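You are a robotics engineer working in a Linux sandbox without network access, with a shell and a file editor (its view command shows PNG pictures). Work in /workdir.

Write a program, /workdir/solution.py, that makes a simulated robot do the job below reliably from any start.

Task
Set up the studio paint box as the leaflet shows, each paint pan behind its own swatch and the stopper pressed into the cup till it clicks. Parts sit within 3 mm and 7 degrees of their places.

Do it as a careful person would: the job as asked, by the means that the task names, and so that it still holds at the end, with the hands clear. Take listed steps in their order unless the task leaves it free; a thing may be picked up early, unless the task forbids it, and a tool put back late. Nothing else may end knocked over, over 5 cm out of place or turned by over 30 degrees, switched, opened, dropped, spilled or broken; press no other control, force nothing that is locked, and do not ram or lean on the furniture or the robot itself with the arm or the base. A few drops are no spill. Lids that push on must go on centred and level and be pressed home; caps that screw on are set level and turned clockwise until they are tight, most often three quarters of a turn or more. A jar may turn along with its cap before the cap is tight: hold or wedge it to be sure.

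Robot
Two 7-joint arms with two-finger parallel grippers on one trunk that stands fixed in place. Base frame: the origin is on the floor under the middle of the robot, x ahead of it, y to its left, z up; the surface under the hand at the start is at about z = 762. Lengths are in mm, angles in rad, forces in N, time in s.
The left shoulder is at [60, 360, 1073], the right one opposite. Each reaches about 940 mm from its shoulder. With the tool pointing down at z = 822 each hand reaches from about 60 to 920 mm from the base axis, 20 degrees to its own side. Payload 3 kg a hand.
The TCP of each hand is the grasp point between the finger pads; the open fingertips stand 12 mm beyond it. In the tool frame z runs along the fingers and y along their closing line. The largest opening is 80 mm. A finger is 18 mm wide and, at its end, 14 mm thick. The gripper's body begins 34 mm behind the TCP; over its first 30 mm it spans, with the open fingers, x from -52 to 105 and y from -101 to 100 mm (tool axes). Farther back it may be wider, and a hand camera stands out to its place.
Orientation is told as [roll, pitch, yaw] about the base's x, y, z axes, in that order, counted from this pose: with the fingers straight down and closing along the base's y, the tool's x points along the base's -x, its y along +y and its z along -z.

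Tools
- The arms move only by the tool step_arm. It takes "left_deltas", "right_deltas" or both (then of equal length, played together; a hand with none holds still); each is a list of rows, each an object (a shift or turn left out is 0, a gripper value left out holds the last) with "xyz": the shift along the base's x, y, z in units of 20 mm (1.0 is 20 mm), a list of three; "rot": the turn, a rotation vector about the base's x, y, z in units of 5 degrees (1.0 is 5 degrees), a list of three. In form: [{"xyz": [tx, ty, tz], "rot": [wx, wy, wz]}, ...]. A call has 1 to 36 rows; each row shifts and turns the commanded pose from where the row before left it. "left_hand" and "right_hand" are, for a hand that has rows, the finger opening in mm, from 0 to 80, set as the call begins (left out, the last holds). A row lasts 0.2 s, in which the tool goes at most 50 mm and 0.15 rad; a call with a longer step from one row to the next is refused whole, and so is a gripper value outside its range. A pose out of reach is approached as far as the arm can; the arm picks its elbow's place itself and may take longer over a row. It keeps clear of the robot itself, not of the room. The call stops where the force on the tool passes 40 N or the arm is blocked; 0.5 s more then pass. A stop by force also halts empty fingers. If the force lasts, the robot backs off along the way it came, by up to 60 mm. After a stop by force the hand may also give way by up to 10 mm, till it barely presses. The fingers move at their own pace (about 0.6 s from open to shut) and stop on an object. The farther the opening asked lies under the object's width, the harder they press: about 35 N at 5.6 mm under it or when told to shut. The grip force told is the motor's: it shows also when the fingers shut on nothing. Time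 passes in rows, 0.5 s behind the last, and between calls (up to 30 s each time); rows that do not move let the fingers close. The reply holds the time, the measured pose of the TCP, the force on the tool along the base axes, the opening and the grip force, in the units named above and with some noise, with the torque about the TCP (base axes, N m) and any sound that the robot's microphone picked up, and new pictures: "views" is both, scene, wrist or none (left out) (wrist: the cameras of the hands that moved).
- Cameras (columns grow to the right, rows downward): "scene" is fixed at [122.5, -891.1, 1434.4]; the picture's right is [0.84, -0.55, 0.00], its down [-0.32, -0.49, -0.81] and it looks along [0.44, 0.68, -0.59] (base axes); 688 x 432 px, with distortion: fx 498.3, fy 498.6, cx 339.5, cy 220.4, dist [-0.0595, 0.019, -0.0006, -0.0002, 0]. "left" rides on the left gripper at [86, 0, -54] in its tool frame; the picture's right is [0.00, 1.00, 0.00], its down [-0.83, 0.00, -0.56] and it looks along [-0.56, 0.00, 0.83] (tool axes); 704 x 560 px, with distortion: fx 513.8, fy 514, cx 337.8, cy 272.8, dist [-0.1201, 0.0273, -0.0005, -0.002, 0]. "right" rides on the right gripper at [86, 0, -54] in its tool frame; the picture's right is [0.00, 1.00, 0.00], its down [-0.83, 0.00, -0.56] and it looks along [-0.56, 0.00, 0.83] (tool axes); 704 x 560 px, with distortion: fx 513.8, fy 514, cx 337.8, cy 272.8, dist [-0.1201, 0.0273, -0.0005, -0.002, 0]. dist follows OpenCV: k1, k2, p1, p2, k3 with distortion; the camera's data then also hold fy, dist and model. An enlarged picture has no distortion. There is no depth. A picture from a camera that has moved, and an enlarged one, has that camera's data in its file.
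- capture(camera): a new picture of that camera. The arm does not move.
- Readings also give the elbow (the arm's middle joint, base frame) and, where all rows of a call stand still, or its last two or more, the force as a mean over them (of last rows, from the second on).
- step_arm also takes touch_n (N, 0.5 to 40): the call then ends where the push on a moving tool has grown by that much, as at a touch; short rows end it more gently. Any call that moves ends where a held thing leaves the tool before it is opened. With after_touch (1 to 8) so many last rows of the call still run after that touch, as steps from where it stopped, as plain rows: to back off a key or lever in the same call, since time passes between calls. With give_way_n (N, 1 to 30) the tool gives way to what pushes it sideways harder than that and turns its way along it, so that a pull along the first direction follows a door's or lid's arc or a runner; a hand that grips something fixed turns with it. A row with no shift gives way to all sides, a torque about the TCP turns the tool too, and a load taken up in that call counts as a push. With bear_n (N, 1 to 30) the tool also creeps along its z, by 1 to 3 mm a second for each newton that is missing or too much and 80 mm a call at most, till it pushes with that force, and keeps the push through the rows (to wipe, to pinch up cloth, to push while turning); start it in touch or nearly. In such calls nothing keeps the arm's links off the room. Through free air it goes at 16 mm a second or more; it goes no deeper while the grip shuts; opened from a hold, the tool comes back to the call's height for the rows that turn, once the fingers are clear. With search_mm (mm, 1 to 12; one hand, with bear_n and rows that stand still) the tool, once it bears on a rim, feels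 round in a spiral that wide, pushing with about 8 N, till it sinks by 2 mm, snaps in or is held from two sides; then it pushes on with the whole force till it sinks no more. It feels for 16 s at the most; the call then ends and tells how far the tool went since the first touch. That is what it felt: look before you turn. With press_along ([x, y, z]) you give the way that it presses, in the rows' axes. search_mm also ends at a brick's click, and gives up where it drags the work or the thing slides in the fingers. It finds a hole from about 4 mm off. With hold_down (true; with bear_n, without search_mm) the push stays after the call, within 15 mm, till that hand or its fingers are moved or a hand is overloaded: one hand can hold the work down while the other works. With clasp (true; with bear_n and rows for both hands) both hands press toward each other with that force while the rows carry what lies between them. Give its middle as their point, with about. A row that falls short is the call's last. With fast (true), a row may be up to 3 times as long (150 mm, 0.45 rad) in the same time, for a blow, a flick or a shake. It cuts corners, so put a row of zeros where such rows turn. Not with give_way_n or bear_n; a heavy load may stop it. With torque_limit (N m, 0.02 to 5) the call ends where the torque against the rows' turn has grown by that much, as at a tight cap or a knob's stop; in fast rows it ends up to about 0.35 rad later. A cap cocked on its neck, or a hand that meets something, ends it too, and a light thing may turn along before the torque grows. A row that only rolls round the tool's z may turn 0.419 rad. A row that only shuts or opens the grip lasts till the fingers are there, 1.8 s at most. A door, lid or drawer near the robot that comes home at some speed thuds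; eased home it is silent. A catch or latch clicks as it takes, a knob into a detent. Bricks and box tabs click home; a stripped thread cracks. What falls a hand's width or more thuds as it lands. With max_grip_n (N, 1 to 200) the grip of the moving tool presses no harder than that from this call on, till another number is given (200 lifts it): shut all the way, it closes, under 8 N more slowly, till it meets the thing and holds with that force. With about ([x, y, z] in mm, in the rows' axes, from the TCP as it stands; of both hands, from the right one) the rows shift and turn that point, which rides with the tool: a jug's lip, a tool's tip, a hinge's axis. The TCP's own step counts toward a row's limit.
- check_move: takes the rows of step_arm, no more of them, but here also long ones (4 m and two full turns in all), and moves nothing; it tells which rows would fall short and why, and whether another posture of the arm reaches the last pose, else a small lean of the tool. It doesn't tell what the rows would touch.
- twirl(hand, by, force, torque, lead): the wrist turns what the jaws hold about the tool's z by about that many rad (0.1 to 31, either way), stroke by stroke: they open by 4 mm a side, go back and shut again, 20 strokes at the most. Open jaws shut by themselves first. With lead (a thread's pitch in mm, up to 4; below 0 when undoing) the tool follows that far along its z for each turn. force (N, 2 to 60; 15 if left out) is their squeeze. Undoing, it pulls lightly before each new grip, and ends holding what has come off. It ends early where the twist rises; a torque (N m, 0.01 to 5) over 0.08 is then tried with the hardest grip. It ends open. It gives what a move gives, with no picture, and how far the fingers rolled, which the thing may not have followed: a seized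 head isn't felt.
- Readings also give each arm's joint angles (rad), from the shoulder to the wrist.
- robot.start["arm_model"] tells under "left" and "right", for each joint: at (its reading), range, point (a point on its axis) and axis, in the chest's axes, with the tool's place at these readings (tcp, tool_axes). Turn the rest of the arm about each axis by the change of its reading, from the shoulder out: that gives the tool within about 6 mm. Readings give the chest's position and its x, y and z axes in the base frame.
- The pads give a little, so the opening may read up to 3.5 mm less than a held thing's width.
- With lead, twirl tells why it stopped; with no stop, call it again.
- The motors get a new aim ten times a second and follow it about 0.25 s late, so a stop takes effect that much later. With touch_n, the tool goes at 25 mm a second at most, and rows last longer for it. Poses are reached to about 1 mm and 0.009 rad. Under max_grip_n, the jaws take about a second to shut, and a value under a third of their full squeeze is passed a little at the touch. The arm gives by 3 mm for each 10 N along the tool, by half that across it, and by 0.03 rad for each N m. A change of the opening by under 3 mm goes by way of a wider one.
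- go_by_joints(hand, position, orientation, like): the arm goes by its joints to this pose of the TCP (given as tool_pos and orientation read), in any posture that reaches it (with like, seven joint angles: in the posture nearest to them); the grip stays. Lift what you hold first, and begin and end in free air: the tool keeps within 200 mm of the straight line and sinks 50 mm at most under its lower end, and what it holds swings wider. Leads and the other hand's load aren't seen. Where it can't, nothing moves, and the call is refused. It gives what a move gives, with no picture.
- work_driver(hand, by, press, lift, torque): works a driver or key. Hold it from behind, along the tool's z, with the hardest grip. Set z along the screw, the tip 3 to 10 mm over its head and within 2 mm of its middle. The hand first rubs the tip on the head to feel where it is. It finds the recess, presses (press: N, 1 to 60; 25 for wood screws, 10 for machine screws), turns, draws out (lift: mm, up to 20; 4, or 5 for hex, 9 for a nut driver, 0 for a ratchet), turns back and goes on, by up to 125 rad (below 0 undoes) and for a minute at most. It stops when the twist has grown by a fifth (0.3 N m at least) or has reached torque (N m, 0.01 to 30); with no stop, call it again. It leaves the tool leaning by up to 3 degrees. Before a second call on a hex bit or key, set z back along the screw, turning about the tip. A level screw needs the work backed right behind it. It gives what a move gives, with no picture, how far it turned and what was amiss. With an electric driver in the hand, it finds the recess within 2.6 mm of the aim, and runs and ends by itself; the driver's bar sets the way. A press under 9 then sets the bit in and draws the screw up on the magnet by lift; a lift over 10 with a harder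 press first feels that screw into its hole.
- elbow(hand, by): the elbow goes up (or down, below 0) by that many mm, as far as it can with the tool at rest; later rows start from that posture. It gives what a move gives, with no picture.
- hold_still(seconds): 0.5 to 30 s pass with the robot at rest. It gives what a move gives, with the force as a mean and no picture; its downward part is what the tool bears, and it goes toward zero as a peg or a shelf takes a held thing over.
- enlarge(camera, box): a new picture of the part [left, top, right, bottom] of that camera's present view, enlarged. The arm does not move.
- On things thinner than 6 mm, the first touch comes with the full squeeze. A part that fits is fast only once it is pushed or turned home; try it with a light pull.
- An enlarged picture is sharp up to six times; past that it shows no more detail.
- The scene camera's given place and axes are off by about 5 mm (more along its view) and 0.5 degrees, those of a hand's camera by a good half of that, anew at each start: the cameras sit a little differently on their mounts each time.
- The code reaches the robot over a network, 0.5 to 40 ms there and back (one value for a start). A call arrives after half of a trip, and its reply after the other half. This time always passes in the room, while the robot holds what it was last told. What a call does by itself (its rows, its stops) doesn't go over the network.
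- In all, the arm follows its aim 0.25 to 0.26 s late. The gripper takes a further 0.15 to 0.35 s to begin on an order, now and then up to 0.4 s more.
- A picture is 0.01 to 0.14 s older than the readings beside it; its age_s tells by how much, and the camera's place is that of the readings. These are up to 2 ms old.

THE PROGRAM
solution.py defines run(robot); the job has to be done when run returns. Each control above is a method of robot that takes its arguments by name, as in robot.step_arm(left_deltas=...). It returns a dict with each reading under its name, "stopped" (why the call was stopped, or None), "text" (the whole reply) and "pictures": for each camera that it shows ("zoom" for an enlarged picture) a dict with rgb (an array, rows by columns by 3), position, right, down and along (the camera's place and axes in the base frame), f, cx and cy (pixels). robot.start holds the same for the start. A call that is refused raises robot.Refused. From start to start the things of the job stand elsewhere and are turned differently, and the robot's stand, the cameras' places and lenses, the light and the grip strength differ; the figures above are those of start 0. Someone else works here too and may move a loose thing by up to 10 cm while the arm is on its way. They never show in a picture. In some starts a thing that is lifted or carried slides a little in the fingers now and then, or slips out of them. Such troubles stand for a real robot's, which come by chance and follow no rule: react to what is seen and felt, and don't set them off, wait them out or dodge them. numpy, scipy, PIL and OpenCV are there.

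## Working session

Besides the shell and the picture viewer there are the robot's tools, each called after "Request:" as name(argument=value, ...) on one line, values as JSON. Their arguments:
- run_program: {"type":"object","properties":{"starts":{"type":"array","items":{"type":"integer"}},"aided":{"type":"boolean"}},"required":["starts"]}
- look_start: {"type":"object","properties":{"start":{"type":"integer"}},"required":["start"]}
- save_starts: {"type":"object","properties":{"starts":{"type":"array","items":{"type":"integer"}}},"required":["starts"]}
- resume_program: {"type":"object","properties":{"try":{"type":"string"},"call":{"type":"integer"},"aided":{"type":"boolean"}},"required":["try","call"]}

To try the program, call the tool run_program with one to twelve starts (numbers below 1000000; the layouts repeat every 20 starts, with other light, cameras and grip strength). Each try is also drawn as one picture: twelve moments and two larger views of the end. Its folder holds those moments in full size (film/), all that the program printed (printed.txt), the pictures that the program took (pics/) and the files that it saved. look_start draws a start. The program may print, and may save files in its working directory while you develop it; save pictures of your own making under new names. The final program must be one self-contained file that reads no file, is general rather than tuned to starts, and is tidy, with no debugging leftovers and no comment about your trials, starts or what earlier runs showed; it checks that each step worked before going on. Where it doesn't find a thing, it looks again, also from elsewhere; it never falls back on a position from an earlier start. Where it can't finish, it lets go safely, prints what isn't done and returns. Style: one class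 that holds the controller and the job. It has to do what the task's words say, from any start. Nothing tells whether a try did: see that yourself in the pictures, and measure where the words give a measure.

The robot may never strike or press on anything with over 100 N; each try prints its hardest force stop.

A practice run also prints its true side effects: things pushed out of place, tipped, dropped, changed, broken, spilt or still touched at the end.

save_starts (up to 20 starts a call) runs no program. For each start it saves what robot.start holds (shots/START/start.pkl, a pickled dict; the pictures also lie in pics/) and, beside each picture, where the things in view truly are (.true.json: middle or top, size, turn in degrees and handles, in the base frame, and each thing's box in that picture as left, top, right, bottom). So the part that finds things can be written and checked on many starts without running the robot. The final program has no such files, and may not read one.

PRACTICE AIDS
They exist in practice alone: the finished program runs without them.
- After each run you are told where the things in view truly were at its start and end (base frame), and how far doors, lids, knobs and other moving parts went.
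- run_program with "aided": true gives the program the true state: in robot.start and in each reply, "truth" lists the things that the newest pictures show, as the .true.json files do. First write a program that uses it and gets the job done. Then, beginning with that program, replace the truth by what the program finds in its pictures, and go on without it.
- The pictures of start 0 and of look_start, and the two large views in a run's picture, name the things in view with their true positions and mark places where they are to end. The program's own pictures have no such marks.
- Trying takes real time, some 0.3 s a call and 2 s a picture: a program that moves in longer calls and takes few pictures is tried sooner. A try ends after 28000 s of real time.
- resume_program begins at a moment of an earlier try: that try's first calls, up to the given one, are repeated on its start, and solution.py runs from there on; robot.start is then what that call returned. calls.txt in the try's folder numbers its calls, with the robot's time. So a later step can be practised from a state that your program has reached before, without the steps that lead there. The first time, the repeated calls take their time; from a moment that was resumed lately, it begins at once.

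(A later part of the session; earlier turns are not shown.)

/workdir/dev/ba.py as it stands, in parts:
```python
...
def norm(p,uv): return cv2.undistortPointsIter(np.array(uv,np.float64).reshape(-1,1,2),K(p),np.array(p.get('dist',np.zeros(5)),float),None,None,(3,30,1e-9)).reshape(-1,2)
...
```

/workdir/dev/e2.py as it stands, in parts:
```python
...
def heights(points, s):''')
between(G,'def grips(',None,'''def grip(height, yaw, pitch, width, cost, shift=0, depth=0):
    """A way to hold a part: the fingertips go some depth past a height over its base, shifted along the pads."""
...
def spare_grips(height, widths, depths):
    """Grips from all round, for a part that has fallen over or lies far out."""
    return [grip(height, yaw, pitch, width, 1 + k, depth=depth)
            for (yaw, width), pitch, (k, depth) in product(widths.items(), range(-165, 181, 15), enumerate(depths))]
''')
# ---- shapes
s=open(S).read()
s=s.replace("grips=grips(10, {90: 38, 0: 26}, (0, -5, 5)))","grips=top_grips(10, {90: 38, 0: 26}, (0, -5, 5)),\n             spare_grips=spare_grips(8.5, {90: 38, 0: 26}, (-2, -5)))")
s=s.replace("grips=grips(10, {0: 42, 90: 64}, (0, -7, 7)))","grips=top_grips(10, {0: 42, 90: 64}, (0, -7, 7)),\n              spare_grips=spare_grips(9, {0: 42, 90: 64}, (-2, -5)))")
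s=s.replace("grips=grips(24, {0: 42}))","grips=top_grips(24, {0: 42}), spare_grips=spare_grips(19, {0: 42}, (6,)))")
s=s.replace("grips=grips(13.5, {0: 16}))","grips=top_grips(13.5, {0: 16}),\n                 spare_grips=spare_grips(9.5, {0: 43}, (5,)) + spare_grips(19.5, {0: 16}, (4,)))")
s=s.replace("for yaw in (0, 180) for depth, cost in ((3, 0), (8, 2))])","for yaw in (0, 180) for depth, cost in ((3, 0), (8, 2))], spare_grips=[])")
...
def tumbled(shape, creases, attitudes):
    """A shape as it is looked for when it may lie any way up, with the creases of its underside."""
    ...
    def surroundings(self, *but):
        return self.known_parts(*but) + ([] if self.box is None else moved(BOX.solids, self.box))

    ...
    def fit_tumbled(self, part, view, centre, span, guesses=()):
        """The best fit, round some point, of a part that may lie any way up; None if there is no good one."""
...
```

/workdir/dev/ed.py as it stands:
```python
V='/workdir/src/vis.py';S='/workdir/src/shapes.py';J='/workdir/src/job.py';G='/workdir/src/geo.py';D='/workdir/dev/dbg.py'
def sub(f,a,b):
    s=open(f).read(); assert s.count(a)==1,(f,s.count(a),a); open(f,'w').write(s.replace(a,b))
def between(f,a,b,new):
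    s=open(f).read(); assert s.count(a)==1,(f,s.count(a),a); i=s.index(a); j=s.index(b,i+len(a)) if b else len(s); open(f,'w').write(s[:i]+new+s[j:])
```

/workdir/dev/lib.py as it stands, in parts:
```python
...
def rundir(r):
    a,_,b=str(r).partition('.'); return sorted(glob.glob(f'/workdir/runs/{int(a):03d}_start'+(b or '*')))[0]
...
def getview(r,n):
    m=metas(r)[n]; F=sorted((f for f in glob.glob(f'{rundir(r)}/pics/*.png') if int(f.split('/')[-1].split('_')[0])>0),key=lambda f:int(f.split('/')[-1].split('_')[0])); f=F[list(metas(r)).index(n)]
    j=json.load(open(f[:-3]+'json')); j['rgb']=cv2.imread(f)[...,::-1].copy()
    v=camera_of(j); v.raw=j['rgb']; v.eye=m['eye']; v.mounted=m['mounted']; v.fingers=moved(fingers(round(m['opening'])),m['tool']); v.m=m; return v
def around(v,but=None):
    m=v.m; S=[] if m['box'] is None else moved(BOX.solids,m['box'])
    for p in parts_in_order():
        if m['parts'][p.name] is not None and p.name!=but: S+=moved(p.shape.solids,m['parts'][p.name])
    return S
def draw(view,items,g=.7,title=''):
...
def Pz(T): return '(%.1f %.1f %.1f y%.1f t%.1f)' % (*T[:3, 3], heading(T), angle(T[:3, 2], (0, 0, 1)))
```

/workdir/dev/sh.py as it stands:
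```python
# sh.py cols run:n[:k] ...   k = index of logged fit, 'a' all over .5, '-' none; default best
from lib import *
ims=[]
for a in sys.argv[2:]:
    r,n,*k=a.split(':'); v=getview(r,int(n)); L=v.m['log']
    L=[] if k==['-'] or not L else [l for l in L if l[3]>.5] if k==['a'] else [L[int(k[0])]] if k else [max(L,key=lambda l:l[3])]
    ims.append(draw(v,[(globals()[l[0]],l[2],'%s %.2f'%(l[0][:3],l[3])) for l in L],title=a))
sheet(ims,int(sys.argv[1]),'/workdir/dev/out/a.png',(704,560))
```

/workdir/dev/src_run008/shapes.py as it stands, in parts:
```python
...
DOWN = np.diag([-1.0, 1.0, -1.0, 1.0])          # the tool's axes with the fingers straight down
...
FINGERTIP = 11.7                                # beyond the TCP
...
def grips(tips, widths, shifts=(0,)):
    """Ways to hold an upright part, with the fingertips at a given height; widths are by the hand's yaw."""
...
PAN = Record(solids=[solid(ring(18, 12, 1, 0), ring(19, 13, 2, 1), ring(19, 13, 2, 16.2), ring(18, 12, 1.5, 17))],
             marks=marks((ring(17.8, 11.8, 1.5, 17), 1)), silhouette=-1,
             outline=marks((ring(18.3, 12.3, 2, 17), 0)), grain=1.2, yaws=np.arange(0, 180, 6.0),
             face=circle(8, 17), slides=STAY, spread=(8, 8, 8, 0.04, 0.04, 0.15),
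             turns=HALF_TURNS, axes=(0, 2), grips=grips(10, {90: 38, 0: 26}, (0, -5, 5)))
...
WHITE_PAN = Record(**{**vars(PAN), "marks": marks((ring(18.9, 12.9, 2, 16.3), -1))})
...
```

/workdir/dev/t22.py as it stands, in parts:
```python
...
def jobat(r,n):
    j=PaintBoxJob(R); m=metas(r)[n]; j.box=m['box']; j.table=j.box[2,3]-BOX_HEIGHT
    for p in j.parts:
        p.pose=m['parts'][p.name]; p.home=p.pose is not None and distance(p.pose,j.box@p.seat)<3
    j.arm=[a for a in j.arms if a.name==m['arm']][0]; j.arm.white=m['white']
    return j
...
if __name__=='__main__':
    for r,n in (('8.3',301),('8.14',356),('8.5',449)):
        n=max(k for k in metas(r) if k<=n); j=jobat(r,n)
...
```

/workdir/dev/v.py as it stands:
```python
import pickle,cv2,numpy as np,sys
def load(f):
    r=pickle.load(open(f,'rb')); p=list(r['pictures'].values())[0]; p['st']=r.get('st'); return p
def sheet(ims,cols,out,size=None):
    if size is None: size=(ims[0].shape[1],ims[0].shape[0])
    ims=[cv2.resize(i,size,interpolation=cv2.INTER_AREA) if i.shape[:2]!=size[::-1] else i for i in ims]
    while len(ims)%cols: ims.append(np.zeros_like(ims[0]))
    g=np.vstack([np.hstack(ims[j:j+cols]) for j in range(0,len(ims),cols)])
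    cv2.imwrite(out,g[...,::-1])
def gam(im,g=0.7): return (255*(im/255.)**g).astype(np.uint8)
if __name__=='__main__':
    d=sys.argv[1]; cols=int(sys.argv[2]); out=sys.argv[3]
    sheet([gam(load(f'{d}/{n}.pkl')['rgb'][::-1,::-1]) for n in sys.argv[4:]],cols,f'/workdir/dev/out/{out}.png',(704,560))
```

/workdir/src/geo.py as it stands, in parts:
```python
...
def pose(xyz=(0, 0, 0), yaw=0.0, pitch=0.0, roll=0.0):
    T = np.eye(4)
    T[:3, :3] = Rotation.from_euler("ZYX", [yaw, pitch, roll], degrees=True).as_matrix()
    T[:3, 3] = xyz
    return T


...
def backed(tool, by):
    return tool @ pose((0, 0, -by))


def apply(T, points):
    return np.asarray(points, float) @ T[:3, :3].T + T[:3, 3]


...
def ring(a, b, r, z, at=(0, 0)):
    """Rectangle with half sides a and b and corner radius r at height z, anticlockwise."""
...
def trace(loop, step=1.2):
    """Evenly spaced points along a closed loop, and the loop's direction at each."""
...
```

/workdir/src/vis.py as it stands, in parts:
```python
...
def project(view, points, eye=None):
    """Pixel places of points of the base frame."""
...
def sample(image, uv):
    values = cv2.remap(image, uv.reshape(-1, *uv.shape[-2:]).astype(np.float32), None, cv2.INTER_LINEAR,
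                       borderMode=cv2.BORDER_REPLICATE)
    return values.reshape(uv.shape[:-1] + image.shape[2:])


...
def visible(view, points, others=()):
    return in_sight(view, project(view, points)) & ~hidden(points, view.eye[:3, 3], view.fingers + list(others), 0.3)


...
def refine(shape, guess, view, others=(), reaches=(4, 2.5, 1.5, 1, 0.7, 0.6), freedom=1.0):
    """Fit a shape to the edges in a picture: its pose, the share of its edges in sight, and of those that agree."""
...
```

```bash
cd /workdir; grep -h -E "leaflet|calibrated" runs/008_start{3,14}/printed.txt | cut -c1-170; grep -h "box " runs/008_start3/printed.txt | cut -c1-120 | awk 'NR%3==1'; cd dev;  python3 sh.py 2 8.3:54:- 8.3:55 8.14:56:- 8.14:57 || (grep -B4 "see DISH dish" ../runs/008_start{3,14}/printed.txt | cut -c1-120)
```

```text
[5 t9 r26] leaflet fit (769.1 -278.3 762.9 y-89.8 t0.2) s0.84 v0.86 n1 moved [-1.8 -2.2  0.8]
[19 t34 r76] calibrated right [-1.13, -2.3, 1.84] [-5.6 -5.3 -0.9] bias [-1.  -0.5  1. ] (635.2 -188.5 784.4 y-89.9 t1.3) white [153.  149.  137.7] tints [[101, 91, 17], 
[34 t62 r127] calibrated left [3.1, 2.85, 0.15] [-1.5  2.5 -1.9] bias [0.2 0.1 0.3] (635.0 -188.5 784.2 y-90.0 t1.1) white [161.2 163.4 153.9] tints [[101, 91, 17], [101,
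[5 t10 r25] leaflet fit (825.2 -283.0 759.5 y-90.1 t0.3) s0.83 v0.80 n1 moved [-3.4 -0.1  2.3]
[19 t36 r70] calibrated right [1.51, -0.9, -4.74] [-1.1 -1.4 -5.6] bias [0.1 1.2 1. ] (712.3 -202.2 785.5 y-92.3 t0.0) white [148.4 140.  123.4] tints [[102, 92, 12], [10
[34 t62 r113] calibrated left [0.6, 0.9, 3.79] [ 3.6  0.  -0.1] bias [-0.3 -0.1  0.4] (712.4 -202.1 785.5 y-92.4 t0.2) white [126.6 123.7 107.6] tints [[101, 91, 15], [10
[3 t4 r12]   box right True fit (632.9 -186.1 787.5 y-89.9 t1.5) s0.93 v1.00 n3 moved [1.3 0.3 0. ]
[11 t22 r49]   box right True fit (635.9 -186.4 787.0 y-89.8 t1.2) s1.00 v1.00 n1 moved [ 0.6 -0.9  1.2]
[17 t30 r66]   box right True fit (633.8 -188.3 787.2 y-89.8 t0.9) s1.00 v0.94 n1 moved [1.6 0.4 1. ]
[24 t47 r96]   box left True fit (632.1 -184.8 783.4 y-90.1 t1.0) s0.76 v1.00 n1 moved [ 0.7  2.2 -4. ]
[30 t56 r115]   box left True fit (633.3 -184.0 782.6 y-90.1 t1.1) s1.00 v1.00 n1 moved [2.2 2.9 1.2]
[67 t106 r251]   box right True fit (635.0 -189.0 783.8 y-90.0 t1.1) s1.00 v0.43 n1 moved [ 0.1 -0.5 -0.3]
[125 t183 r396]   box right True fit (635.5 -189.3 783.5 y-90.0 t1.1) s1.00 v0.63 n1 moved [-0.1 -0.3 -0.5]
[183 t262 r546]   box right True fit (635.3 -188.8 784.0 y-89.9 t1.2) s1.00 v0.51 n1 moved [-0.2 -0.2 -0.4]
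[245 t354 r713]   box right True fit (635.2 -189.0 784.3 y-89.9 t1.1) s1.00 v0.62 n1 moved [-0.2  0.   0.2]
[294 t419 r799]   box left True fit (635.3 -188.5 784.1 y-90.0 t1.1) s1.00 v0.49 n1 moved [-0.   0.5 -0.3]
```

View /workdir/dev/out/a.png

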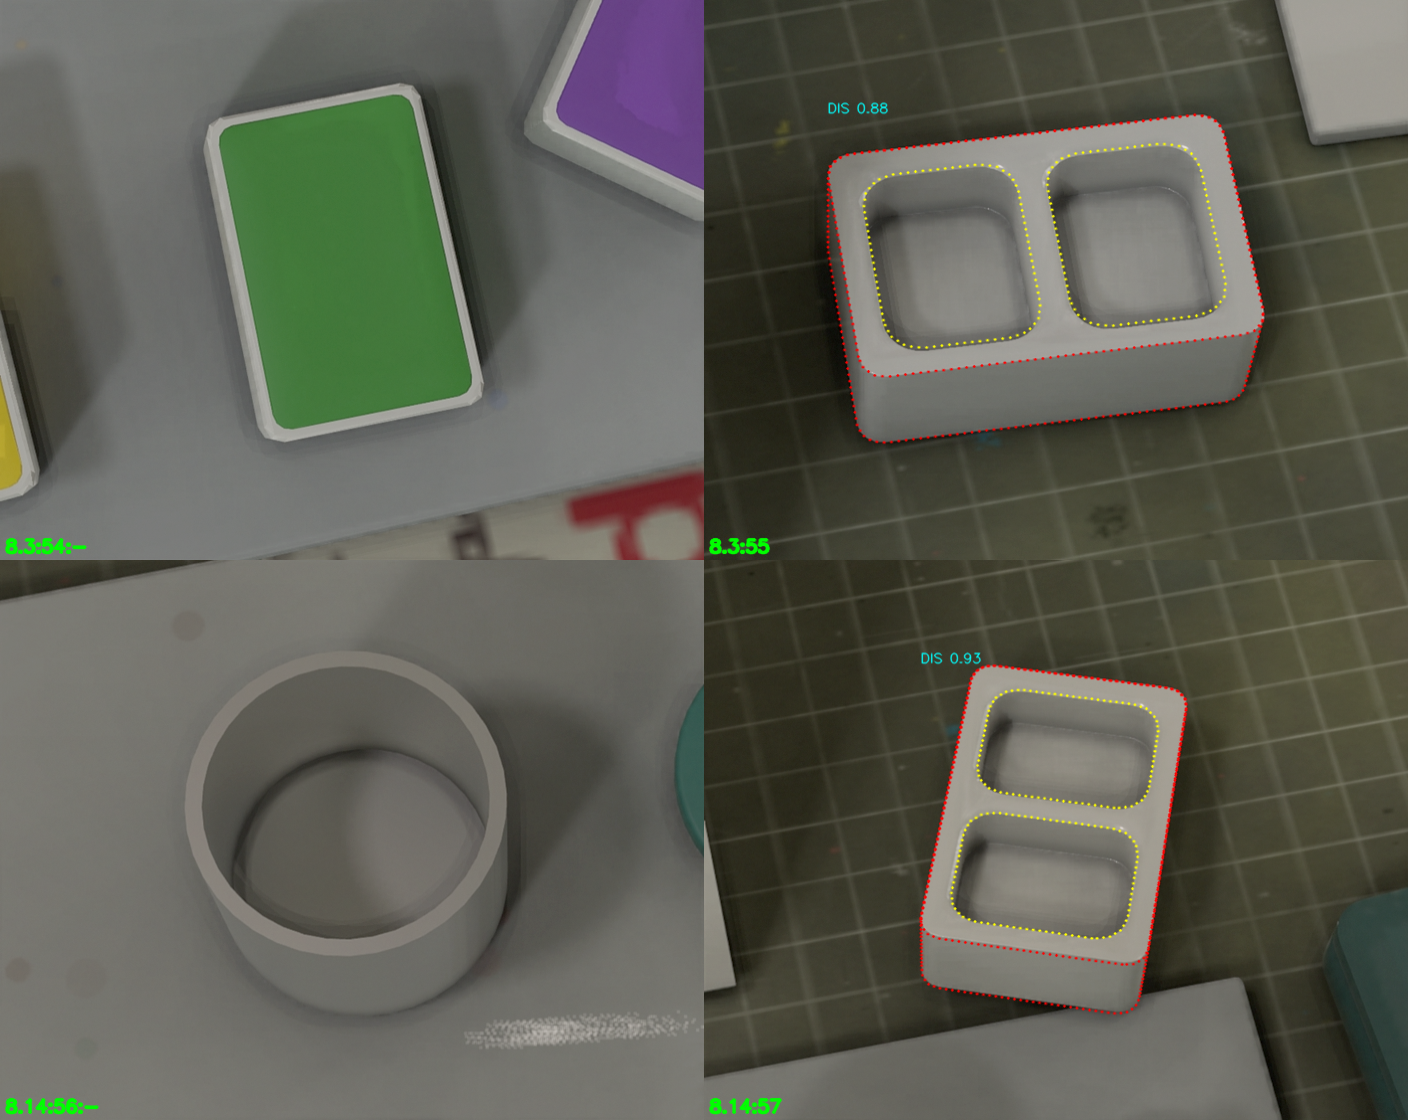

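```bash
cd /workdir; python3 - <<'EOF'
import json,glob
for s in range(20):
    f=glob.glob(f'shots/{s}/pics/*scene*.true.json')+glob.glob(f'shots/{s}/*scene*.true.json')
    d=json.load(open(f[0]))
    if s==0: print(json.dumps(d)[:700])
EOF
```

```text
{"time_s": 0.0, "things": [{"name": "studio paint box", "centre": [520.0, -186.0, 781.0], "size": [280.0, 176.0, 39.0], "yaw": -87.0, "tilt": 1, "foot_top_z": [759.0, 802.0], "box": [242, 202, 386, 312]}, {"name": "yellow paint pan", "centre": [509.0, -446.0, 778.0], "size": [26.0, 38.0, 17.0], "yaw": -87.0, "tilt": 0, "foot_top_z": [770.0, 787.0], "box": [370, 317, 395, 342]}, {"name": "orange paint pan", "centre": [509.0, 66.0, 778.0], "size": [26.0, 38.0, 17.0], "yaw": -92.0, "tilt": 0, "foot_top_z": [770.0, 787.0], "box": [245, 189, 264, 203]}, {"name": "red paint pan", "centre": [575.0, 12.0, 778.0], "size": [26.0, 38.0, 17.0], "yaw": -90.0, "tilt": 0, "foot_top_z": [770.0, 787.0], "box
```

```bash
cd /workdir; cp dev/src_run008/geo.py src/geo.py; python3 - <<'EOF'
s=open('dev/e2.py').read()
a=s.index("between(G,'def grips('"); b=s.index("# ---- shapes")
s=s[:a]+'''between(S,'def grips(','# ---------------------------------------------------------------- the things',\'\'\'def grip(height, yaw, width, cost, pitch=0, roll=0, shift=0, depth=0):
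    """A way to hold a part: the fingertips go some depth past a height over its base, shifted along the pads."""
    tool = pose((0, 0, height), yaw) @ pose((shift, 0, 0), pitch=pitch, roll=roll) @ DOWN
    return Record(pose=backed(tool, FINGERTIP - depth), width=width, cost=cost)


def top_grips(height, widths, shifts=(0,), pitches=(0, -15, 15), rolls=(0,)):
    """Grips on an upright part; its widths are given by the hand's yaw. A part yields to fingers that are rolled."""
    return [grip(height + 9 * abs(np.sin(np.radians(pitch))) + width / 2 * abs(np.sin(np.radians(roll))) / 2,
                 yaw, width, (abs(pitch) + abs(shift)) / 4 + abs(roll), pitch, roll, shift)
            for (yaw, width), pitch, roll, shift in product(widths.items(), pitches, rolls, shifts)]


def round_grips(height, widths, depths):
    """Grips from all round, for a part that has fallen over."""
    return [grip(height, yaw, width, 3 + k, pitch, depth=depth)
            for (yaw, width), pitch, (k, depth) in product(widths.items(), range(-165, 181, 15), enumerate(depths))]


\'\'\')
'''+s[b:]
s=s.replace("spare_grips=spare_grips(8.5, {90: 38, 0: 26}, (-2, -5)))","spare_grips=round_grips(8.5, {90: 38, 0: 26}, (-2, -5))\\n             + top_grips(9, {90: 38, 0: 26}, (0, -7, 7), rolls=(-8, 8)))")
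s=s.replace("spare_grips=spare_grips(9, {0: 42, 90: 64}, (-2, -5)))","spare_grips=round_grips(9, {0: 42, 90: 64}, (-2, -5))\\n              + top_grips(7, {0: 42}, (0, -20, 20), range(-30, 31, 15), (0, -7, 7))\\n              + top_grips(5, {90: 64}, (0, -10, 10), rolls=(-7, 7, -12, 12)))")
s=s.replace("spare_grips(19,","round_grips(19,").replace("spare_grips(9.5,","round_grips(9.5,").replace("spare_grips(19.5,","round_grips(19.5,")
open('dev/e2.py','w').write(s)
EOF
python3 dev/e2.py; cat > dev/t23.py <<'EOF'
from t22 import *
for s in list(range(30))+[1030,2031,3032,4033,5034,60035,70036,800037,900038,999999]:
    d={}
    for f in glob.glob(f'/workdir/shots/{s}/pics/*.true.json'):
        for t in json.load(open(f))['things']: d[t['name']]=t
    if s==0: print(list(d))
    print(s,s%20,*[(k[:6],d[k]['centre'],d[k]['yaw'],d[k].get('tilt')) for k in d if 'dish' in k or 'leaf' in k or 'studio' in k])
EOF
cd dev; python3 t23.py | sort -k2,2n | cut -c1-260
```

```text
0 0 ('studio', [520.0, -186.0, 781.0], -87.0, 1) ('mixing', [682.0, -549.0, 776.0], -125.0, 8) ('studio', [635.0, 90.0, 782.0], -180.0, 90)
20 0 ('studio', [520.0, -186.0, 781.0], -87.0, 1) ('mixing', [682.0, -549.0, 776.0], -125.0, 8) ('studio', [635.0, 90.0, 782.0], 180.0, 90)
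['studio paint box', 'yellow paint pan', 'orange paint pan', 'red paint pan', 'pink paint pan', 'purple paint pan', 'blue paint pan', 'teal paint pan', 'green paint pan', 'beige paint pan', 'brown paint pan', 'black paint pan', 'white paint pan', 'mixing dish'
1 1 ('studio', [619.0, -246.0, 781.0], -90.0, 0) ('mixing', [662.0, -447.0, 779.0], 57.0, 0) ('studio', [685.0, 40.0, 782.0], 180.0, 90)
21 1 ('studio', [619.0, -246.0, 781.0], -90.0, 0) ('mixing', [662.0, -447.0, 779.0], 57.0, 0) ('studio', [685.0, 40.0, 782.0], 180.0, 90)
2 2 ('studio', [608.0, -131.0, 781.0], -89.0, 0) ('mixing', [655.0, -367.0, 779.0], -177.0, 0) ('studio', [685.0, 140.0, 782.0], 180.0, 90)
22 2 ('studio', [608.0, -131.0, 781.0], -89.0, 0) ('mixing', [655.0, -367.0, 779.0], -177.0, 0) ('studio', [685.0, 140.0, 782.0], 180.0, 90)
23 3 ('studio', [635.0, -189.0, 781.0], -90.0, 1) ('mixing', [843.0, -559.0, 771.0], -94.0, 0) ('studio', [735.0, 90.0, 782.0], -180.0, 90)
3 3 ('studio', [635.0, -189.0, 781.0], -90.0, 1) ('mixing', [843.0, -560.0, 771.0], -94.0, 0) ('studio', [735.0, 90.0, 782.0], 180.0, 90)
24 4 ('studio', [701.0, -238.0, 781.0], -92.0, 0) ('mixing', [775.0, -429.0, 779.0], 1.0, 0) ('studio', [785.0, 40.0, 782.0], 180.0, 90)
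4 4 ('studio', [701.0, -238.0, 781.0], -92.0, 0) ('mixing', [775.0, -429.0, 779.0], 1.0, 0) ('studio', [785.0, 40.0, 782.0], 180.0, 90)
25 5 ('studio', [751.0, -186.0, 781.0], -91.0, 0) ('mixing', [807.0, -380.0, 779.0], -37.0, 0) ('studio', [835.0, 90.0, 782.0], 180.0, 90)
5 5 ('studio', [751.0, -186.0, 781.0], -91.0, 0) ('mixing', [807.0, -380.0, 779.0], -37.0, 0) ('studio', [835.0, 90.0, 782.0], -180.0, 90)
26 6 ('studio', [567.0, -190.0, 781.0], -90.0, 0) ('mixing', [594.0, -383.0, 779.0], 54.0, 0) ('studio', [635.0, 90.0, 782.0], 180.0, 90)
6 6 ('studio', [567.0, -190.0, 781.0], -90.0, 0) ('mixing', [594.0, -383.0, 779.0], 54.0, 0) ('studio', [635.0, 90.0, 782.0], 180.0, 90)
27 7 ('studio', [714.0, -201.0, 781.0], -89.0, 0) ('mixing', [736.0, -406.0, 779.0], -159.0, 0) ('studio', [785.0, 90.0, 782.0], 180.0, 90)
7 7 ('studio', [714.0, -201.0, 781.0], -89.0, 0) ('mixing', [736.0, -406.0, 779.0], -159.0, 0) ('studio', [785.0, 90.0, 782.0], 180.0, 90)
28 8 ('studio', [663.0, -235.0, 781.0], -92.0, 0) ('mixing', [704.0, -439.0, 779.0], -89.0, 0) ('studio', [735.0, 40.0, 782.0], 180.0, 90)
8 8 ('studio', [663.0, -235.0, 781.0], -92.0, 0) ('mixing', [704.0, -439.0, 779.0], -89.0, 0) ('studio', [735.0, 40.0, 782.0], 180.0, 90)
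29 9 ('studio', [606.0, -196.0, 781.0], -93.0, 0) ('mixing', [655.0, -380.0, 779.0], -7.0, 0) ('studio', [685.0, 90.0, 782.0], -180.0, 90)
9 9 ('studio', [606.0, -196.0, 781.0], -93.0, 0) ('mixing', [655.0, -380.0, 779.0], -7.0, 0) ('studio', [685.0, 90.0, 782.0], 180.0, 90)
10 10 ('studio', [708.0, -236.0, 781.0], -94.0, 0) ('mixing', [740.0, -439.0, 779.0], -43.0, 0) ('studio', [785.0, 40.0, 782.0], 180.0, 90)
1030 10 ('studio', [708.0, -235.0, 781.0], -94.0, 0) ('mixing', [740.0, -439.0, 779.0], -43.0, 0) ('studio', [785.0, 40.0, 782.0], -180.0, 90)
11 11 ('studio', [628.0, -241.0, 781.0], -84.0, 1) ('mixing', [702.0, -455.0, 779.0], -90.0, 0) ('studio', [735.0, 40.0, 782.0], 180.0, 90)
2031 11 ('studio', [628.0, -241.0, 781.0], -84.0, 1) ('mixing', [702.0, -455.0, 779.0], -90.0, 0) ('studio', [735.0, 40.0, 782.0], 180.0, 90)
12 12 ('studio', [589.0, -251.0, 781.0], -88.0, 1) ('mixing', [668.0, -454.0, 779.0], 81.0, 0) ('studio', [685.0, 40.0, 782.0], 180.0, 90)
3032 12 ('studio', [589.0, -251.0, 781.0], -88.0, 1) ('mixing', [668.0, -454.0, 779.0], 81.0, 0) ('studio', [685.0, 40.0, 782.0], 180.0, 90)
13 13 ('studio', [667.0, -290.0, 781.0], -90.0, 0) ('mixing', [702.0, -505.0, 779.0], -90.0, 0) ('studio', [735.0, -10.0, 782.0], -180.0, 90)
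4033 13 ('studio', [667.0, -290.0, 781.0], -90.0, 0) ('mixing', [702.0, -505.0, 779.0], -90.0, 0) ('studio', [735.0, -10.0, 782.0], 180.0, 90)
14 14 ('studio', [712.0, -202.0, 781.0], -92.0, 0) ('mixing', [840.0, -556.0, 775.0], -22.0, 7) ('studio', [785.0, 90.0, 782.0], 180.0, 90)
5034 14 ('studio', [712.0, -202.0, 781.0], -92.0, 0) ('mixing', [840.0, -556.0, 775.0], -22.0, 7) ('studio', [785.0, 90.0, 782.0], 180.0, 90)
15 15 ('studio', [561.0, -183.0, 781.0], -92.0, 0) ('mixing', [588.0, -402.0, 779.0], -1.0, 0) ('studio', [635.0, 90.0, 782.0], 180.0, 90)
60035 15 ('studio', [561.0, -183.0, 781.0], -92.0, 0) ('mixing', [588.0, -402.0, 779.0], -1.0, 0) ('studio', [635.0, 90.0, 782.0], -180.0, 90)
16 16 ('studio', [560.0, -146.0, 781.0], -89.0, 0) ('mixing', [602.0, -355.0, 779.0], -90.0, 0) ('studio', [635.0, 140.0, 782.0], 180.0, 90)
70036 16 ('studio', [560.0, -146.0, 781.0], -89.0, 0) ('mixing', [602.0, -355.0, 779.0], -90.0, 0) ('studio', [635.0, 140.0, 782.0], -180.0, 90)
17 17 ('studio', [627.0, -197.0, 781.0], -91.0, 1) ('mixing', [719.0, -431.0, 779.0], -3.0, 0) ('studio', [735.0, 108.0, 782.0], 180.0, 90)
800037 17 ('studio', [627.0, -197.0, 781.0], -91.0, 1) ('mixing', [719.0, -431.0, 779.0], -3.0, 0) ('studio', [735.0, 108.0, 782.0], 180.0, 90)
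18 18 ('studio', [638.0, -185.0, 781.0], -88.0, 1) ('mixing', [700.0, -383.0, 779.0], -145.0, 0) ('studio', [735.0, 90.0, 782.0], 180.0, 90)
900038 18 ('studio', [638.0, -185.0, 781.0], -88.0, 1) ('mixing', [700.0, -383.0, 779.0], -145.0, 0) ('studio', [735.0, 90.0, 782.0], -180.0, 90)
19 19 ('studio', [648.0, -135.0, 781.0], -91.0, 0) ('mixing', [704.0, -338.0, 779.0], -144.0, 0) ('studio', [735.0, 140.0, 782.0], 180.0, 90)
999999 19 ('studio', [648.0, -135.0, 781.0], -91.0, 0) ('mixing', [704.0, -338.0, 779.0], -144.0, 0) ('studio', [735.0, 140.0, 782.0], 180.0, 90)
```

```bash
cd /workdir/dev; python3 - <<'EOF'
s=open('t22.py').read()
s=s.replace("    j.arm=[a","    j.leaflet={'8.3':pose((769.1,-278.3,762.9),-89.8),'8.14':pose((825.2,-283,759.5),-90.1)}.get(r,j.box@pose((85,125,-25)))\n    j.arm=[a")
s=s.replace("(('8.3',301),('8.14',356),('8.5',449))","(('8.3',304),('8.14',358),('8.5',449))")
open('t22.py','w').write(s)
EOF
python3 t22.py
```

```text
dish (842.8 -558.8 761.4 y86.2 t0.0) right w42 open 54/54 cost 20.1 pick (841.4 -558.7 781.3 y86.2 t7.0) put (495.2 -387.3 778.5 y30.0 t7.0) RELAY (495.9 -388.5 758.6 y-150.0 t0.0) 1.4s
cup (702.0 -482.6 769.2 y-0.0 t0.1) right w42 open 54/54 cost 0.9 pick (702.0 -482.6 804.9 y30.0 t0.0) put (652.8 -286.5 812.6 y45.0 t1.1)  0.3s
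stopper (714.5 -558.9 767.5 y0.0 t0.0) right w16 open 28/28 cost 1.2 pick (714.5 -558.9 792.7 y30.0 t0.0) put (652.4 -286.5 832.7 y45.0 t1.1)  0.3s
brush (735.5 90.4 780.8 y-90.1 t0.0) left w9 open 21/21 cost 4.1 pick (735.5 104.4 783.8 y-90.1 t0.0) put (704.5 -134.4 803.9 y-90.0 t9.1)  0.2s
dish (838.8 -555.5 765.5 y158.0 t6.3) right w42 open 54/54 cost 48.2 pick (816.9 -547.1 790.9 y-20.7 t24.5) put (541.8 -409.7 782.9 y27.7 t30.7) RELAY (564.0 -396.5 760.1 y-152.3 t0.0) 1.6s
cup (752.0 -483.1 769.4 y0.0 t0.0) right w42 open 54/54 cost 1.6 pick (752.0 -483.1 805.1 y30.0 t0.0) put (725.9 -300.9 813.8 y42.7 t0.1)  0.2s
stopper (752.5 -551.4 767.6 y-0.0 t0.0) right w16 open 28/28 cost 1.7 pick (752.5 -551.4 792.8 y30.0 t0.0) put (725.9 -300.9 833.9 y42.7 t0.1)  0.2s
brush (786.2 90.3 781.2 y-90.2 t0.0) left w9 open 21/21 cost 13.9 pick (786.2 104.3 789.2 y-90.2 t0.0) put (528.7 -30.8 772.6 y-92.3 t0.0) RELAY (528.1 -44.8 764.6 y-92.3 t0.0) 0.3s
stopper (768.0 -285.2 821.8 y43.9 t0.2) right w16 open 28/28 cost 1.9 pick (768.0 -285.2 847.0 y43.9 t0.0) put (767.4 -283.8 833.5 y43.9 t0.1)  0.2s
brush (835.9 90.0 781.0 y-90.2 t0.0) left w9 open 21/21 cost 15.8 pick (834.3 104.0 788.8 y-90.2 t12.0) put (564.2 -17.9 772.3 y-91.1 t0.0) RELAY (563.9 -31.9 764.3 y-91.1 t0.0) 0.3s
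green pan (512.7 -123.3 799.3 y-178.4 t160.6) right w26 open 38/38 cost 29.6 pick (524.4 -123.0 801.7 y1.6 t40.6) put (420.3 -97.9 790.6 y61.3 t30.0) RELAY (419.6 -99.3 778.7 y61.3 t90.0) 2.5s
green pan (420.0 -100.0 776.7 y20.0 t180.0) right w38 open 50/50 cost 28.2 pick (416.7 -90.9 777.9 y110.0 t45.0) put (419.5 -98.0 786.1 y91.3 t30.0) RELAY (419.6 -99.3 776.4 y1.3 t105.0) 2.2s
green pan (420.0 -100.0 772.7 y20.0 t90.0) left w38 open 46/50 cost 37.5 pick (426.9 -119.1 784.5 y-70.0 t45.0) put (419.4 -93.2 785.3 y-88.7 t30.0) RELAY (419.6 -99.3 762.6 y1.3 t15.0) 1.1s
green pan (420.0 -100.0 778.7 y26.6 t90.0) right w26 open 38/38 cost 25.9 pick (434.4 -94.7 790.6 y20.0 t30.0) put (418.3 -101.6 787.6 y61.3 t30.0) RELAY (419.6 -99.3 768.4 y61.3 t30.0) 3.9s
green pan (512.7 -123.3 779.3 y1.6 t20.0) right w26 open 38/38 cost 6.3 pick (510.0 -123.4 801.4 y1.6 t20.0) put (418.1 -145.1 781.4 y121.3 t0.0) RELAY (420.7 -149.3 759.7 y-58.7 t0.0) 1.7s
dish (420.0 -100.0 777.7 y20.0 t180.0) left w42 open 54/54 cost 36.3 pick (408.9 -104.0 780.5 y-160.0 t45.0) put (419.5 -96.5 803.5 y-88.7 t45.0) RELAY (419.6 -99.3 791.7 y-88.7 t90.0) 0.9s
dish (420.0 -100.0 780.7 y20.0 t90.0) right w64 open 72/76 cost 31.6 pick (421.6 -104.4 796.8 y110.0 t15.0) put (422.6 -145.8 793.4 y61.3 t45.0) RELAY (420.7 -149.3 777.1 y-28.7 t60.0) 3.9s
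cup (420.0 -100.0 797.7 y20.0 t180.0) right w42 open 54/54 cost 28.1 pick (419.5 -102.8 783.6 y80.0 t30.0) put (419.9 -113.7 788.9 y91.3 t45.0) RELAY (419.6 -99.3 789.8 y91.3 t105.0) 1.7s
cup (420.0 -100.0 780.7 y20.0 t90.0) left w42 open 50/54 cost 33.9 pick (426.9 -122.0 784.6 y-55.5 t46.9) put (419.6 -101.4 788.1 y-88.7 t30.0) RELAY (419.6 -99.3 764.8 y-88.7 t15.0) 0.7s
stopper (420.0 -100.0 782.7 y20.0 t136.0) right w43 open 51/55 cost 31.0 pick (421.8 -109.9 781.5 y105.5 t33.5) put (419.6 -102.8 784.1 y91.3 t45.0) RELAY (419.6 -99.3 774.6 y-88.7 t60.0) 1.7s
stopper (420.0 -100.0 784.5 y20.0 t180.0) right w43 open 55/55 cost 28.1 pick (419.4 -103.3 780.8 y80.0 t30.0) put (419.7 -103.8 785.6 y91.3 t45.0) RELAY (419.6 -99.3 783.3 y91.3 t105.0) 1.9s
```

```bash
cd /workdir/dev; python3 - <<'EOF'
import pickle,numpy as np
s=pickle.load(open('/workdir/shots/3/start.pkl','rb'))
m=s['arm_model']['right']
for k,v in m.items(): print(k,np.round(np.array(v),3).tolist())
EOF
grep -l "arm_model" *.py
```

```text
at [0.304, -0.07, 0.085, 2.21, 0.007, 1.001, 0.385]
range [[-2.862, 2.862], [-1.728, 1.728], [-2.862, 2.862], [0.105, 3.037], [-2.862, 2.862], [-0.576, 3.124], [-3.648, 2.077]]
point [[60.0, -360.0, 0.0], [60.0, -360.0, 0.0], [38.8, -366.7, 315.2], [114.9, -335.4, 321.0], [455.7, -196.9, 183.4], [455.7, -196.9, 183.4], [537.3, -163.8, 76.4]]
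axis [[0.0, 0.0, 1.0], [-0.299, 0.954, 0.0], [-0.067, -0.021, 0.998], [-0.379, 0.926, -0.006], [0.781, 0.316, -0.539], [-0.375, 0.927, 0.0], [0.0, 0.0, -1.0]]
base.py
t1.pyTraceback (most recent call last):
    return bound(*args, **kwds)
numpy._core._exceptions._UFuncOutputCastingError: Cannot cast ufunc 'multiply' output from dtype('float64') to dtype('bool') with casting rule 'same_kind'

During handling of the above exception, another exception occurred:

Traceback (most recent call last):
  File "<stdin>", line 4, in <module>
numpy._core._exceptions._UFuncOutputCastingError: Cannot cast ufunc 'multiply' output from dtype('float64') to dtype('bool') with casting rule 'same_kind'
```

```bash
cd /workdir/dev; cat > t24.py <<'EOF'
from lib import *
import re
SEAM=trace(ring(17.8,11.8,1.5,17),1.0)
def seam(view,T,others):
    points,along=SEAM
    across=np.cross(along,(0,0,1))
    s=np.arange(-1.0,1.01,0.05)
    prof=sample(view.rgb,project(view,apply(T,points[:,None]+s[:,None]*across[:,None]))).mean(2)
    dip=(np.minimum(prof[:,:-12],prof[:,12:])-prof[:,6:-6]).max(1)/prof.mean(1)
    return np.percentile(dip[visible(view,apply(T,points),others)],[25,50,75])*100
for s in (2,3,4,5,7,13,14,16):
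    r=f'8.{s}'; out=[]
    for l in open(rundir(r)+'/printed.txt'):
        if 'see WHITE_PAN white' in l:
            n=int(l[1:].split()[0]); v=getview(r,n); L=max(v.m['log'],key=lambda l:l[3])
            print(r,n,'%.2f'%L[3],'d%.0f'%norm(v.eye[:3,3]-L[2][:3,3]),seam(v,L[2],around(v,'white pan')))
z=getview('8.16',235); others=around(z)
f=refine(PAN.tumbled,pose((512.7,-123.3,799.3),1.6,160.6),z,others); print(Pz(f.pose),f.score)
print(seam(z,f.pose@pose((0,0,17),0,180),others))
sheet([draw(z,[(PAN.tumbled,f.pose)])],1,'out/a.png',(880,700))
EOF
python3 t24.py | awk '{printf "%s%s",$0,(NR%2?"   |   ":"\n")}'
```

```text
8.2 39 0.99 d328 [ 1.86  6.21 15.67]   |   8.2 285 0.93 d152 [ 1.5   4.94 10.47]
8.2 302 1.00 d151 [ 0.67  4.71 16.21]   |   8.2 389 1.00 d311 [ 1.25  5.01 13.62]
8.3 38 1.00 d331 [ 1.76  7.89 16.16]   |   8.3 286 0.99 d148 [2.29 3.98 7.94]
8.3 302 0.99 d154 [ 2.92  7.35 18.4 ]   |   8.4 37 1.00 d315 [ 3.17 11.27 13.6 ]
8.4 288 0.99 d147 [0.88 1.53 2.56]   |   8.4 301 0.99 d149 [ 2.42  4.08 13.06]
8.4 305 0.97 d150 [2.96 5.01 9.04]   |   8.4 324 0.99 d152 [ 1.5   4.75 20.93]
8.4 431 1.00 d316 [ 1.48  5.52 12.29]   |   8.5 37 1.00 d326 [ 1.17  7.04 12.26]
8.5 349 1.00 d160 [ 0.34  3.63 10.52]   |   8.5 366 0.99 d156 [0.18 0.68 3.26]
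8.5 370 1.00 d158 [ 3.9   5.3  29.54]   |   8.5 386 0.99 d156 [ 2.01  4.48 24.02]
8.5 501 0.99 d309 [ 2.46  4.09 10.94]   |   8.7 37 1.00 d319 [ 1.12  5.59 10.96]
8.7 293 0.99 d152 [ 1.49  3.8  11.05]   |   8.7 307 1.00 d153 [ 0.79  3.52 11.3 ]
8.7 311 0.95 d153 [ 2.29  5.71 17.66]   |   8.7 327 0.99 d151 [ 3.25  6.13 25.83]
8.7 423 1.00 d317 [ 1.67  5.3  14.95]   |   8.13 37 0.98 d309 [1.3  5.62 8.19]
8.13 264 0.99 d149 [ 2.96  5.21 11.03]   |   8.13 279 0.99 d148 [ 2.34  4.7  22.99]
8.13 355 1.00 d314 [ 1.53  5.9  15.15]   |   8.14 38 1.00 d313 [ 0.97  5.3  10.14]
8.14 319 0.99 d148 [0.26 0.77 1.85]   |   8.14 334 0.99 d150 [ 1.48  3.64 10.27]
8.14 338 1.00 d157 [ 1.49  4.8  14.87]   |   8.14 357 1.00 d158 [ 1.61  4.18 20.55]
8.16 37 0.98 d333 [1.13 4.49 9.11]   |   8.16 235 0.72 d290 [-0.14  0.23  0.7 ]
8.16 252 0.99 d393 [0.87 2.87 4.6 ]   |   8.16 273 0.62 d394 [-1.2  -0.01  0.24]
8.16 278 0.69 d301 [-0.36  0.16  0.34]   |   8.16 284 0.74 d331 [-2.36 -0.2   0.37]
8.16 289 0.85 d352 [-0.82  0.1   0.32]   |   8.16 294 0.75 d311 [-0.06  0.15  0.42]
8.16 311 0.98 d353 [1.61 4.37 6.9 ]   |   8.16 327 0.62 d373 [-0.86  0.08  0.3 ]
8.16 338 0.70 d357 [-0.98 -0.02  0.35]   |   8.16 339 0.68 d433 [-1.5  -0.05  0.2 ]
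8.16 342 0.80 d413 [-2.74 -0.12  0.21]   |   (509.7 -126.1 810.0 y-178.1 t168.5) 0.7043478260869566
[-0.15  0.38  0.85]   |   
```

```bash
cd /workdir/dev; cat > t25.py <<'EOF'
from t22 import *
j=jobat('8.16',234); g=j.parts[7]; j.arm.tints['green pan']=np.array([.3,.6,.25]); j.arm.tints['white pan']=np.array([1,1,1.])
v=getview('8.16',234); z=getview('8.16',235)
t=time.time(); f=j.fit_tumbled(g,v,np.array([512,-64,j.box[2,3]+4]),62); print(time.time()-t,Pz(f.pose),f.score,f.merit)
t=time.time(); f2=j.fit_tumbled(g,z,apply(f.pose,PAN.tumbled.middle),10,[f.pose]); print(time.time()-t,Pz(f2.pose),f2.score,f2.merit)
for reaches in ((4,2.5,1.5,1,.7,.6),(2.5,1.5,1,.7,.6),(1.5,1,.7,.6)):
    f3=refine(PAN.tumbled,f.pose,z,j.surroundings(g),reaches); print(reaches,Pz(f3.pose),f3.score)
sheet([draw(v,[(PAN.tumbled,f.pose)]),draw(z,[(PAN.tumbled,f2.pose)])],2,'out/a.png',(880,700))
EOF
python3 t25.py
```

```text
7.172324180603027 (513.0 -122.9 799.1 y1.2 t158.7) 0.990521327014218 0.9211413235985491
5.48168420791626 (513.2 -122.5 799.0 y1.3 t158.5) 0.9414634146341463 0.849283702260383
(4, 2.5, 1.5, 1, 0.7, 0.6) (506.2 -123.8 825.6 y1.0 t175.6) 0.7391304347826086
(2.5, 1.5, 1, 0.7, 0.6) (513.1 -122.6 799.4 y1.3 t159.3) 0.9669811320754716
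(1.5, 1, 0.7, 0.6) (513.1 -122.6 799.4 y1.3 t159.3) 0.9669811320754716
```

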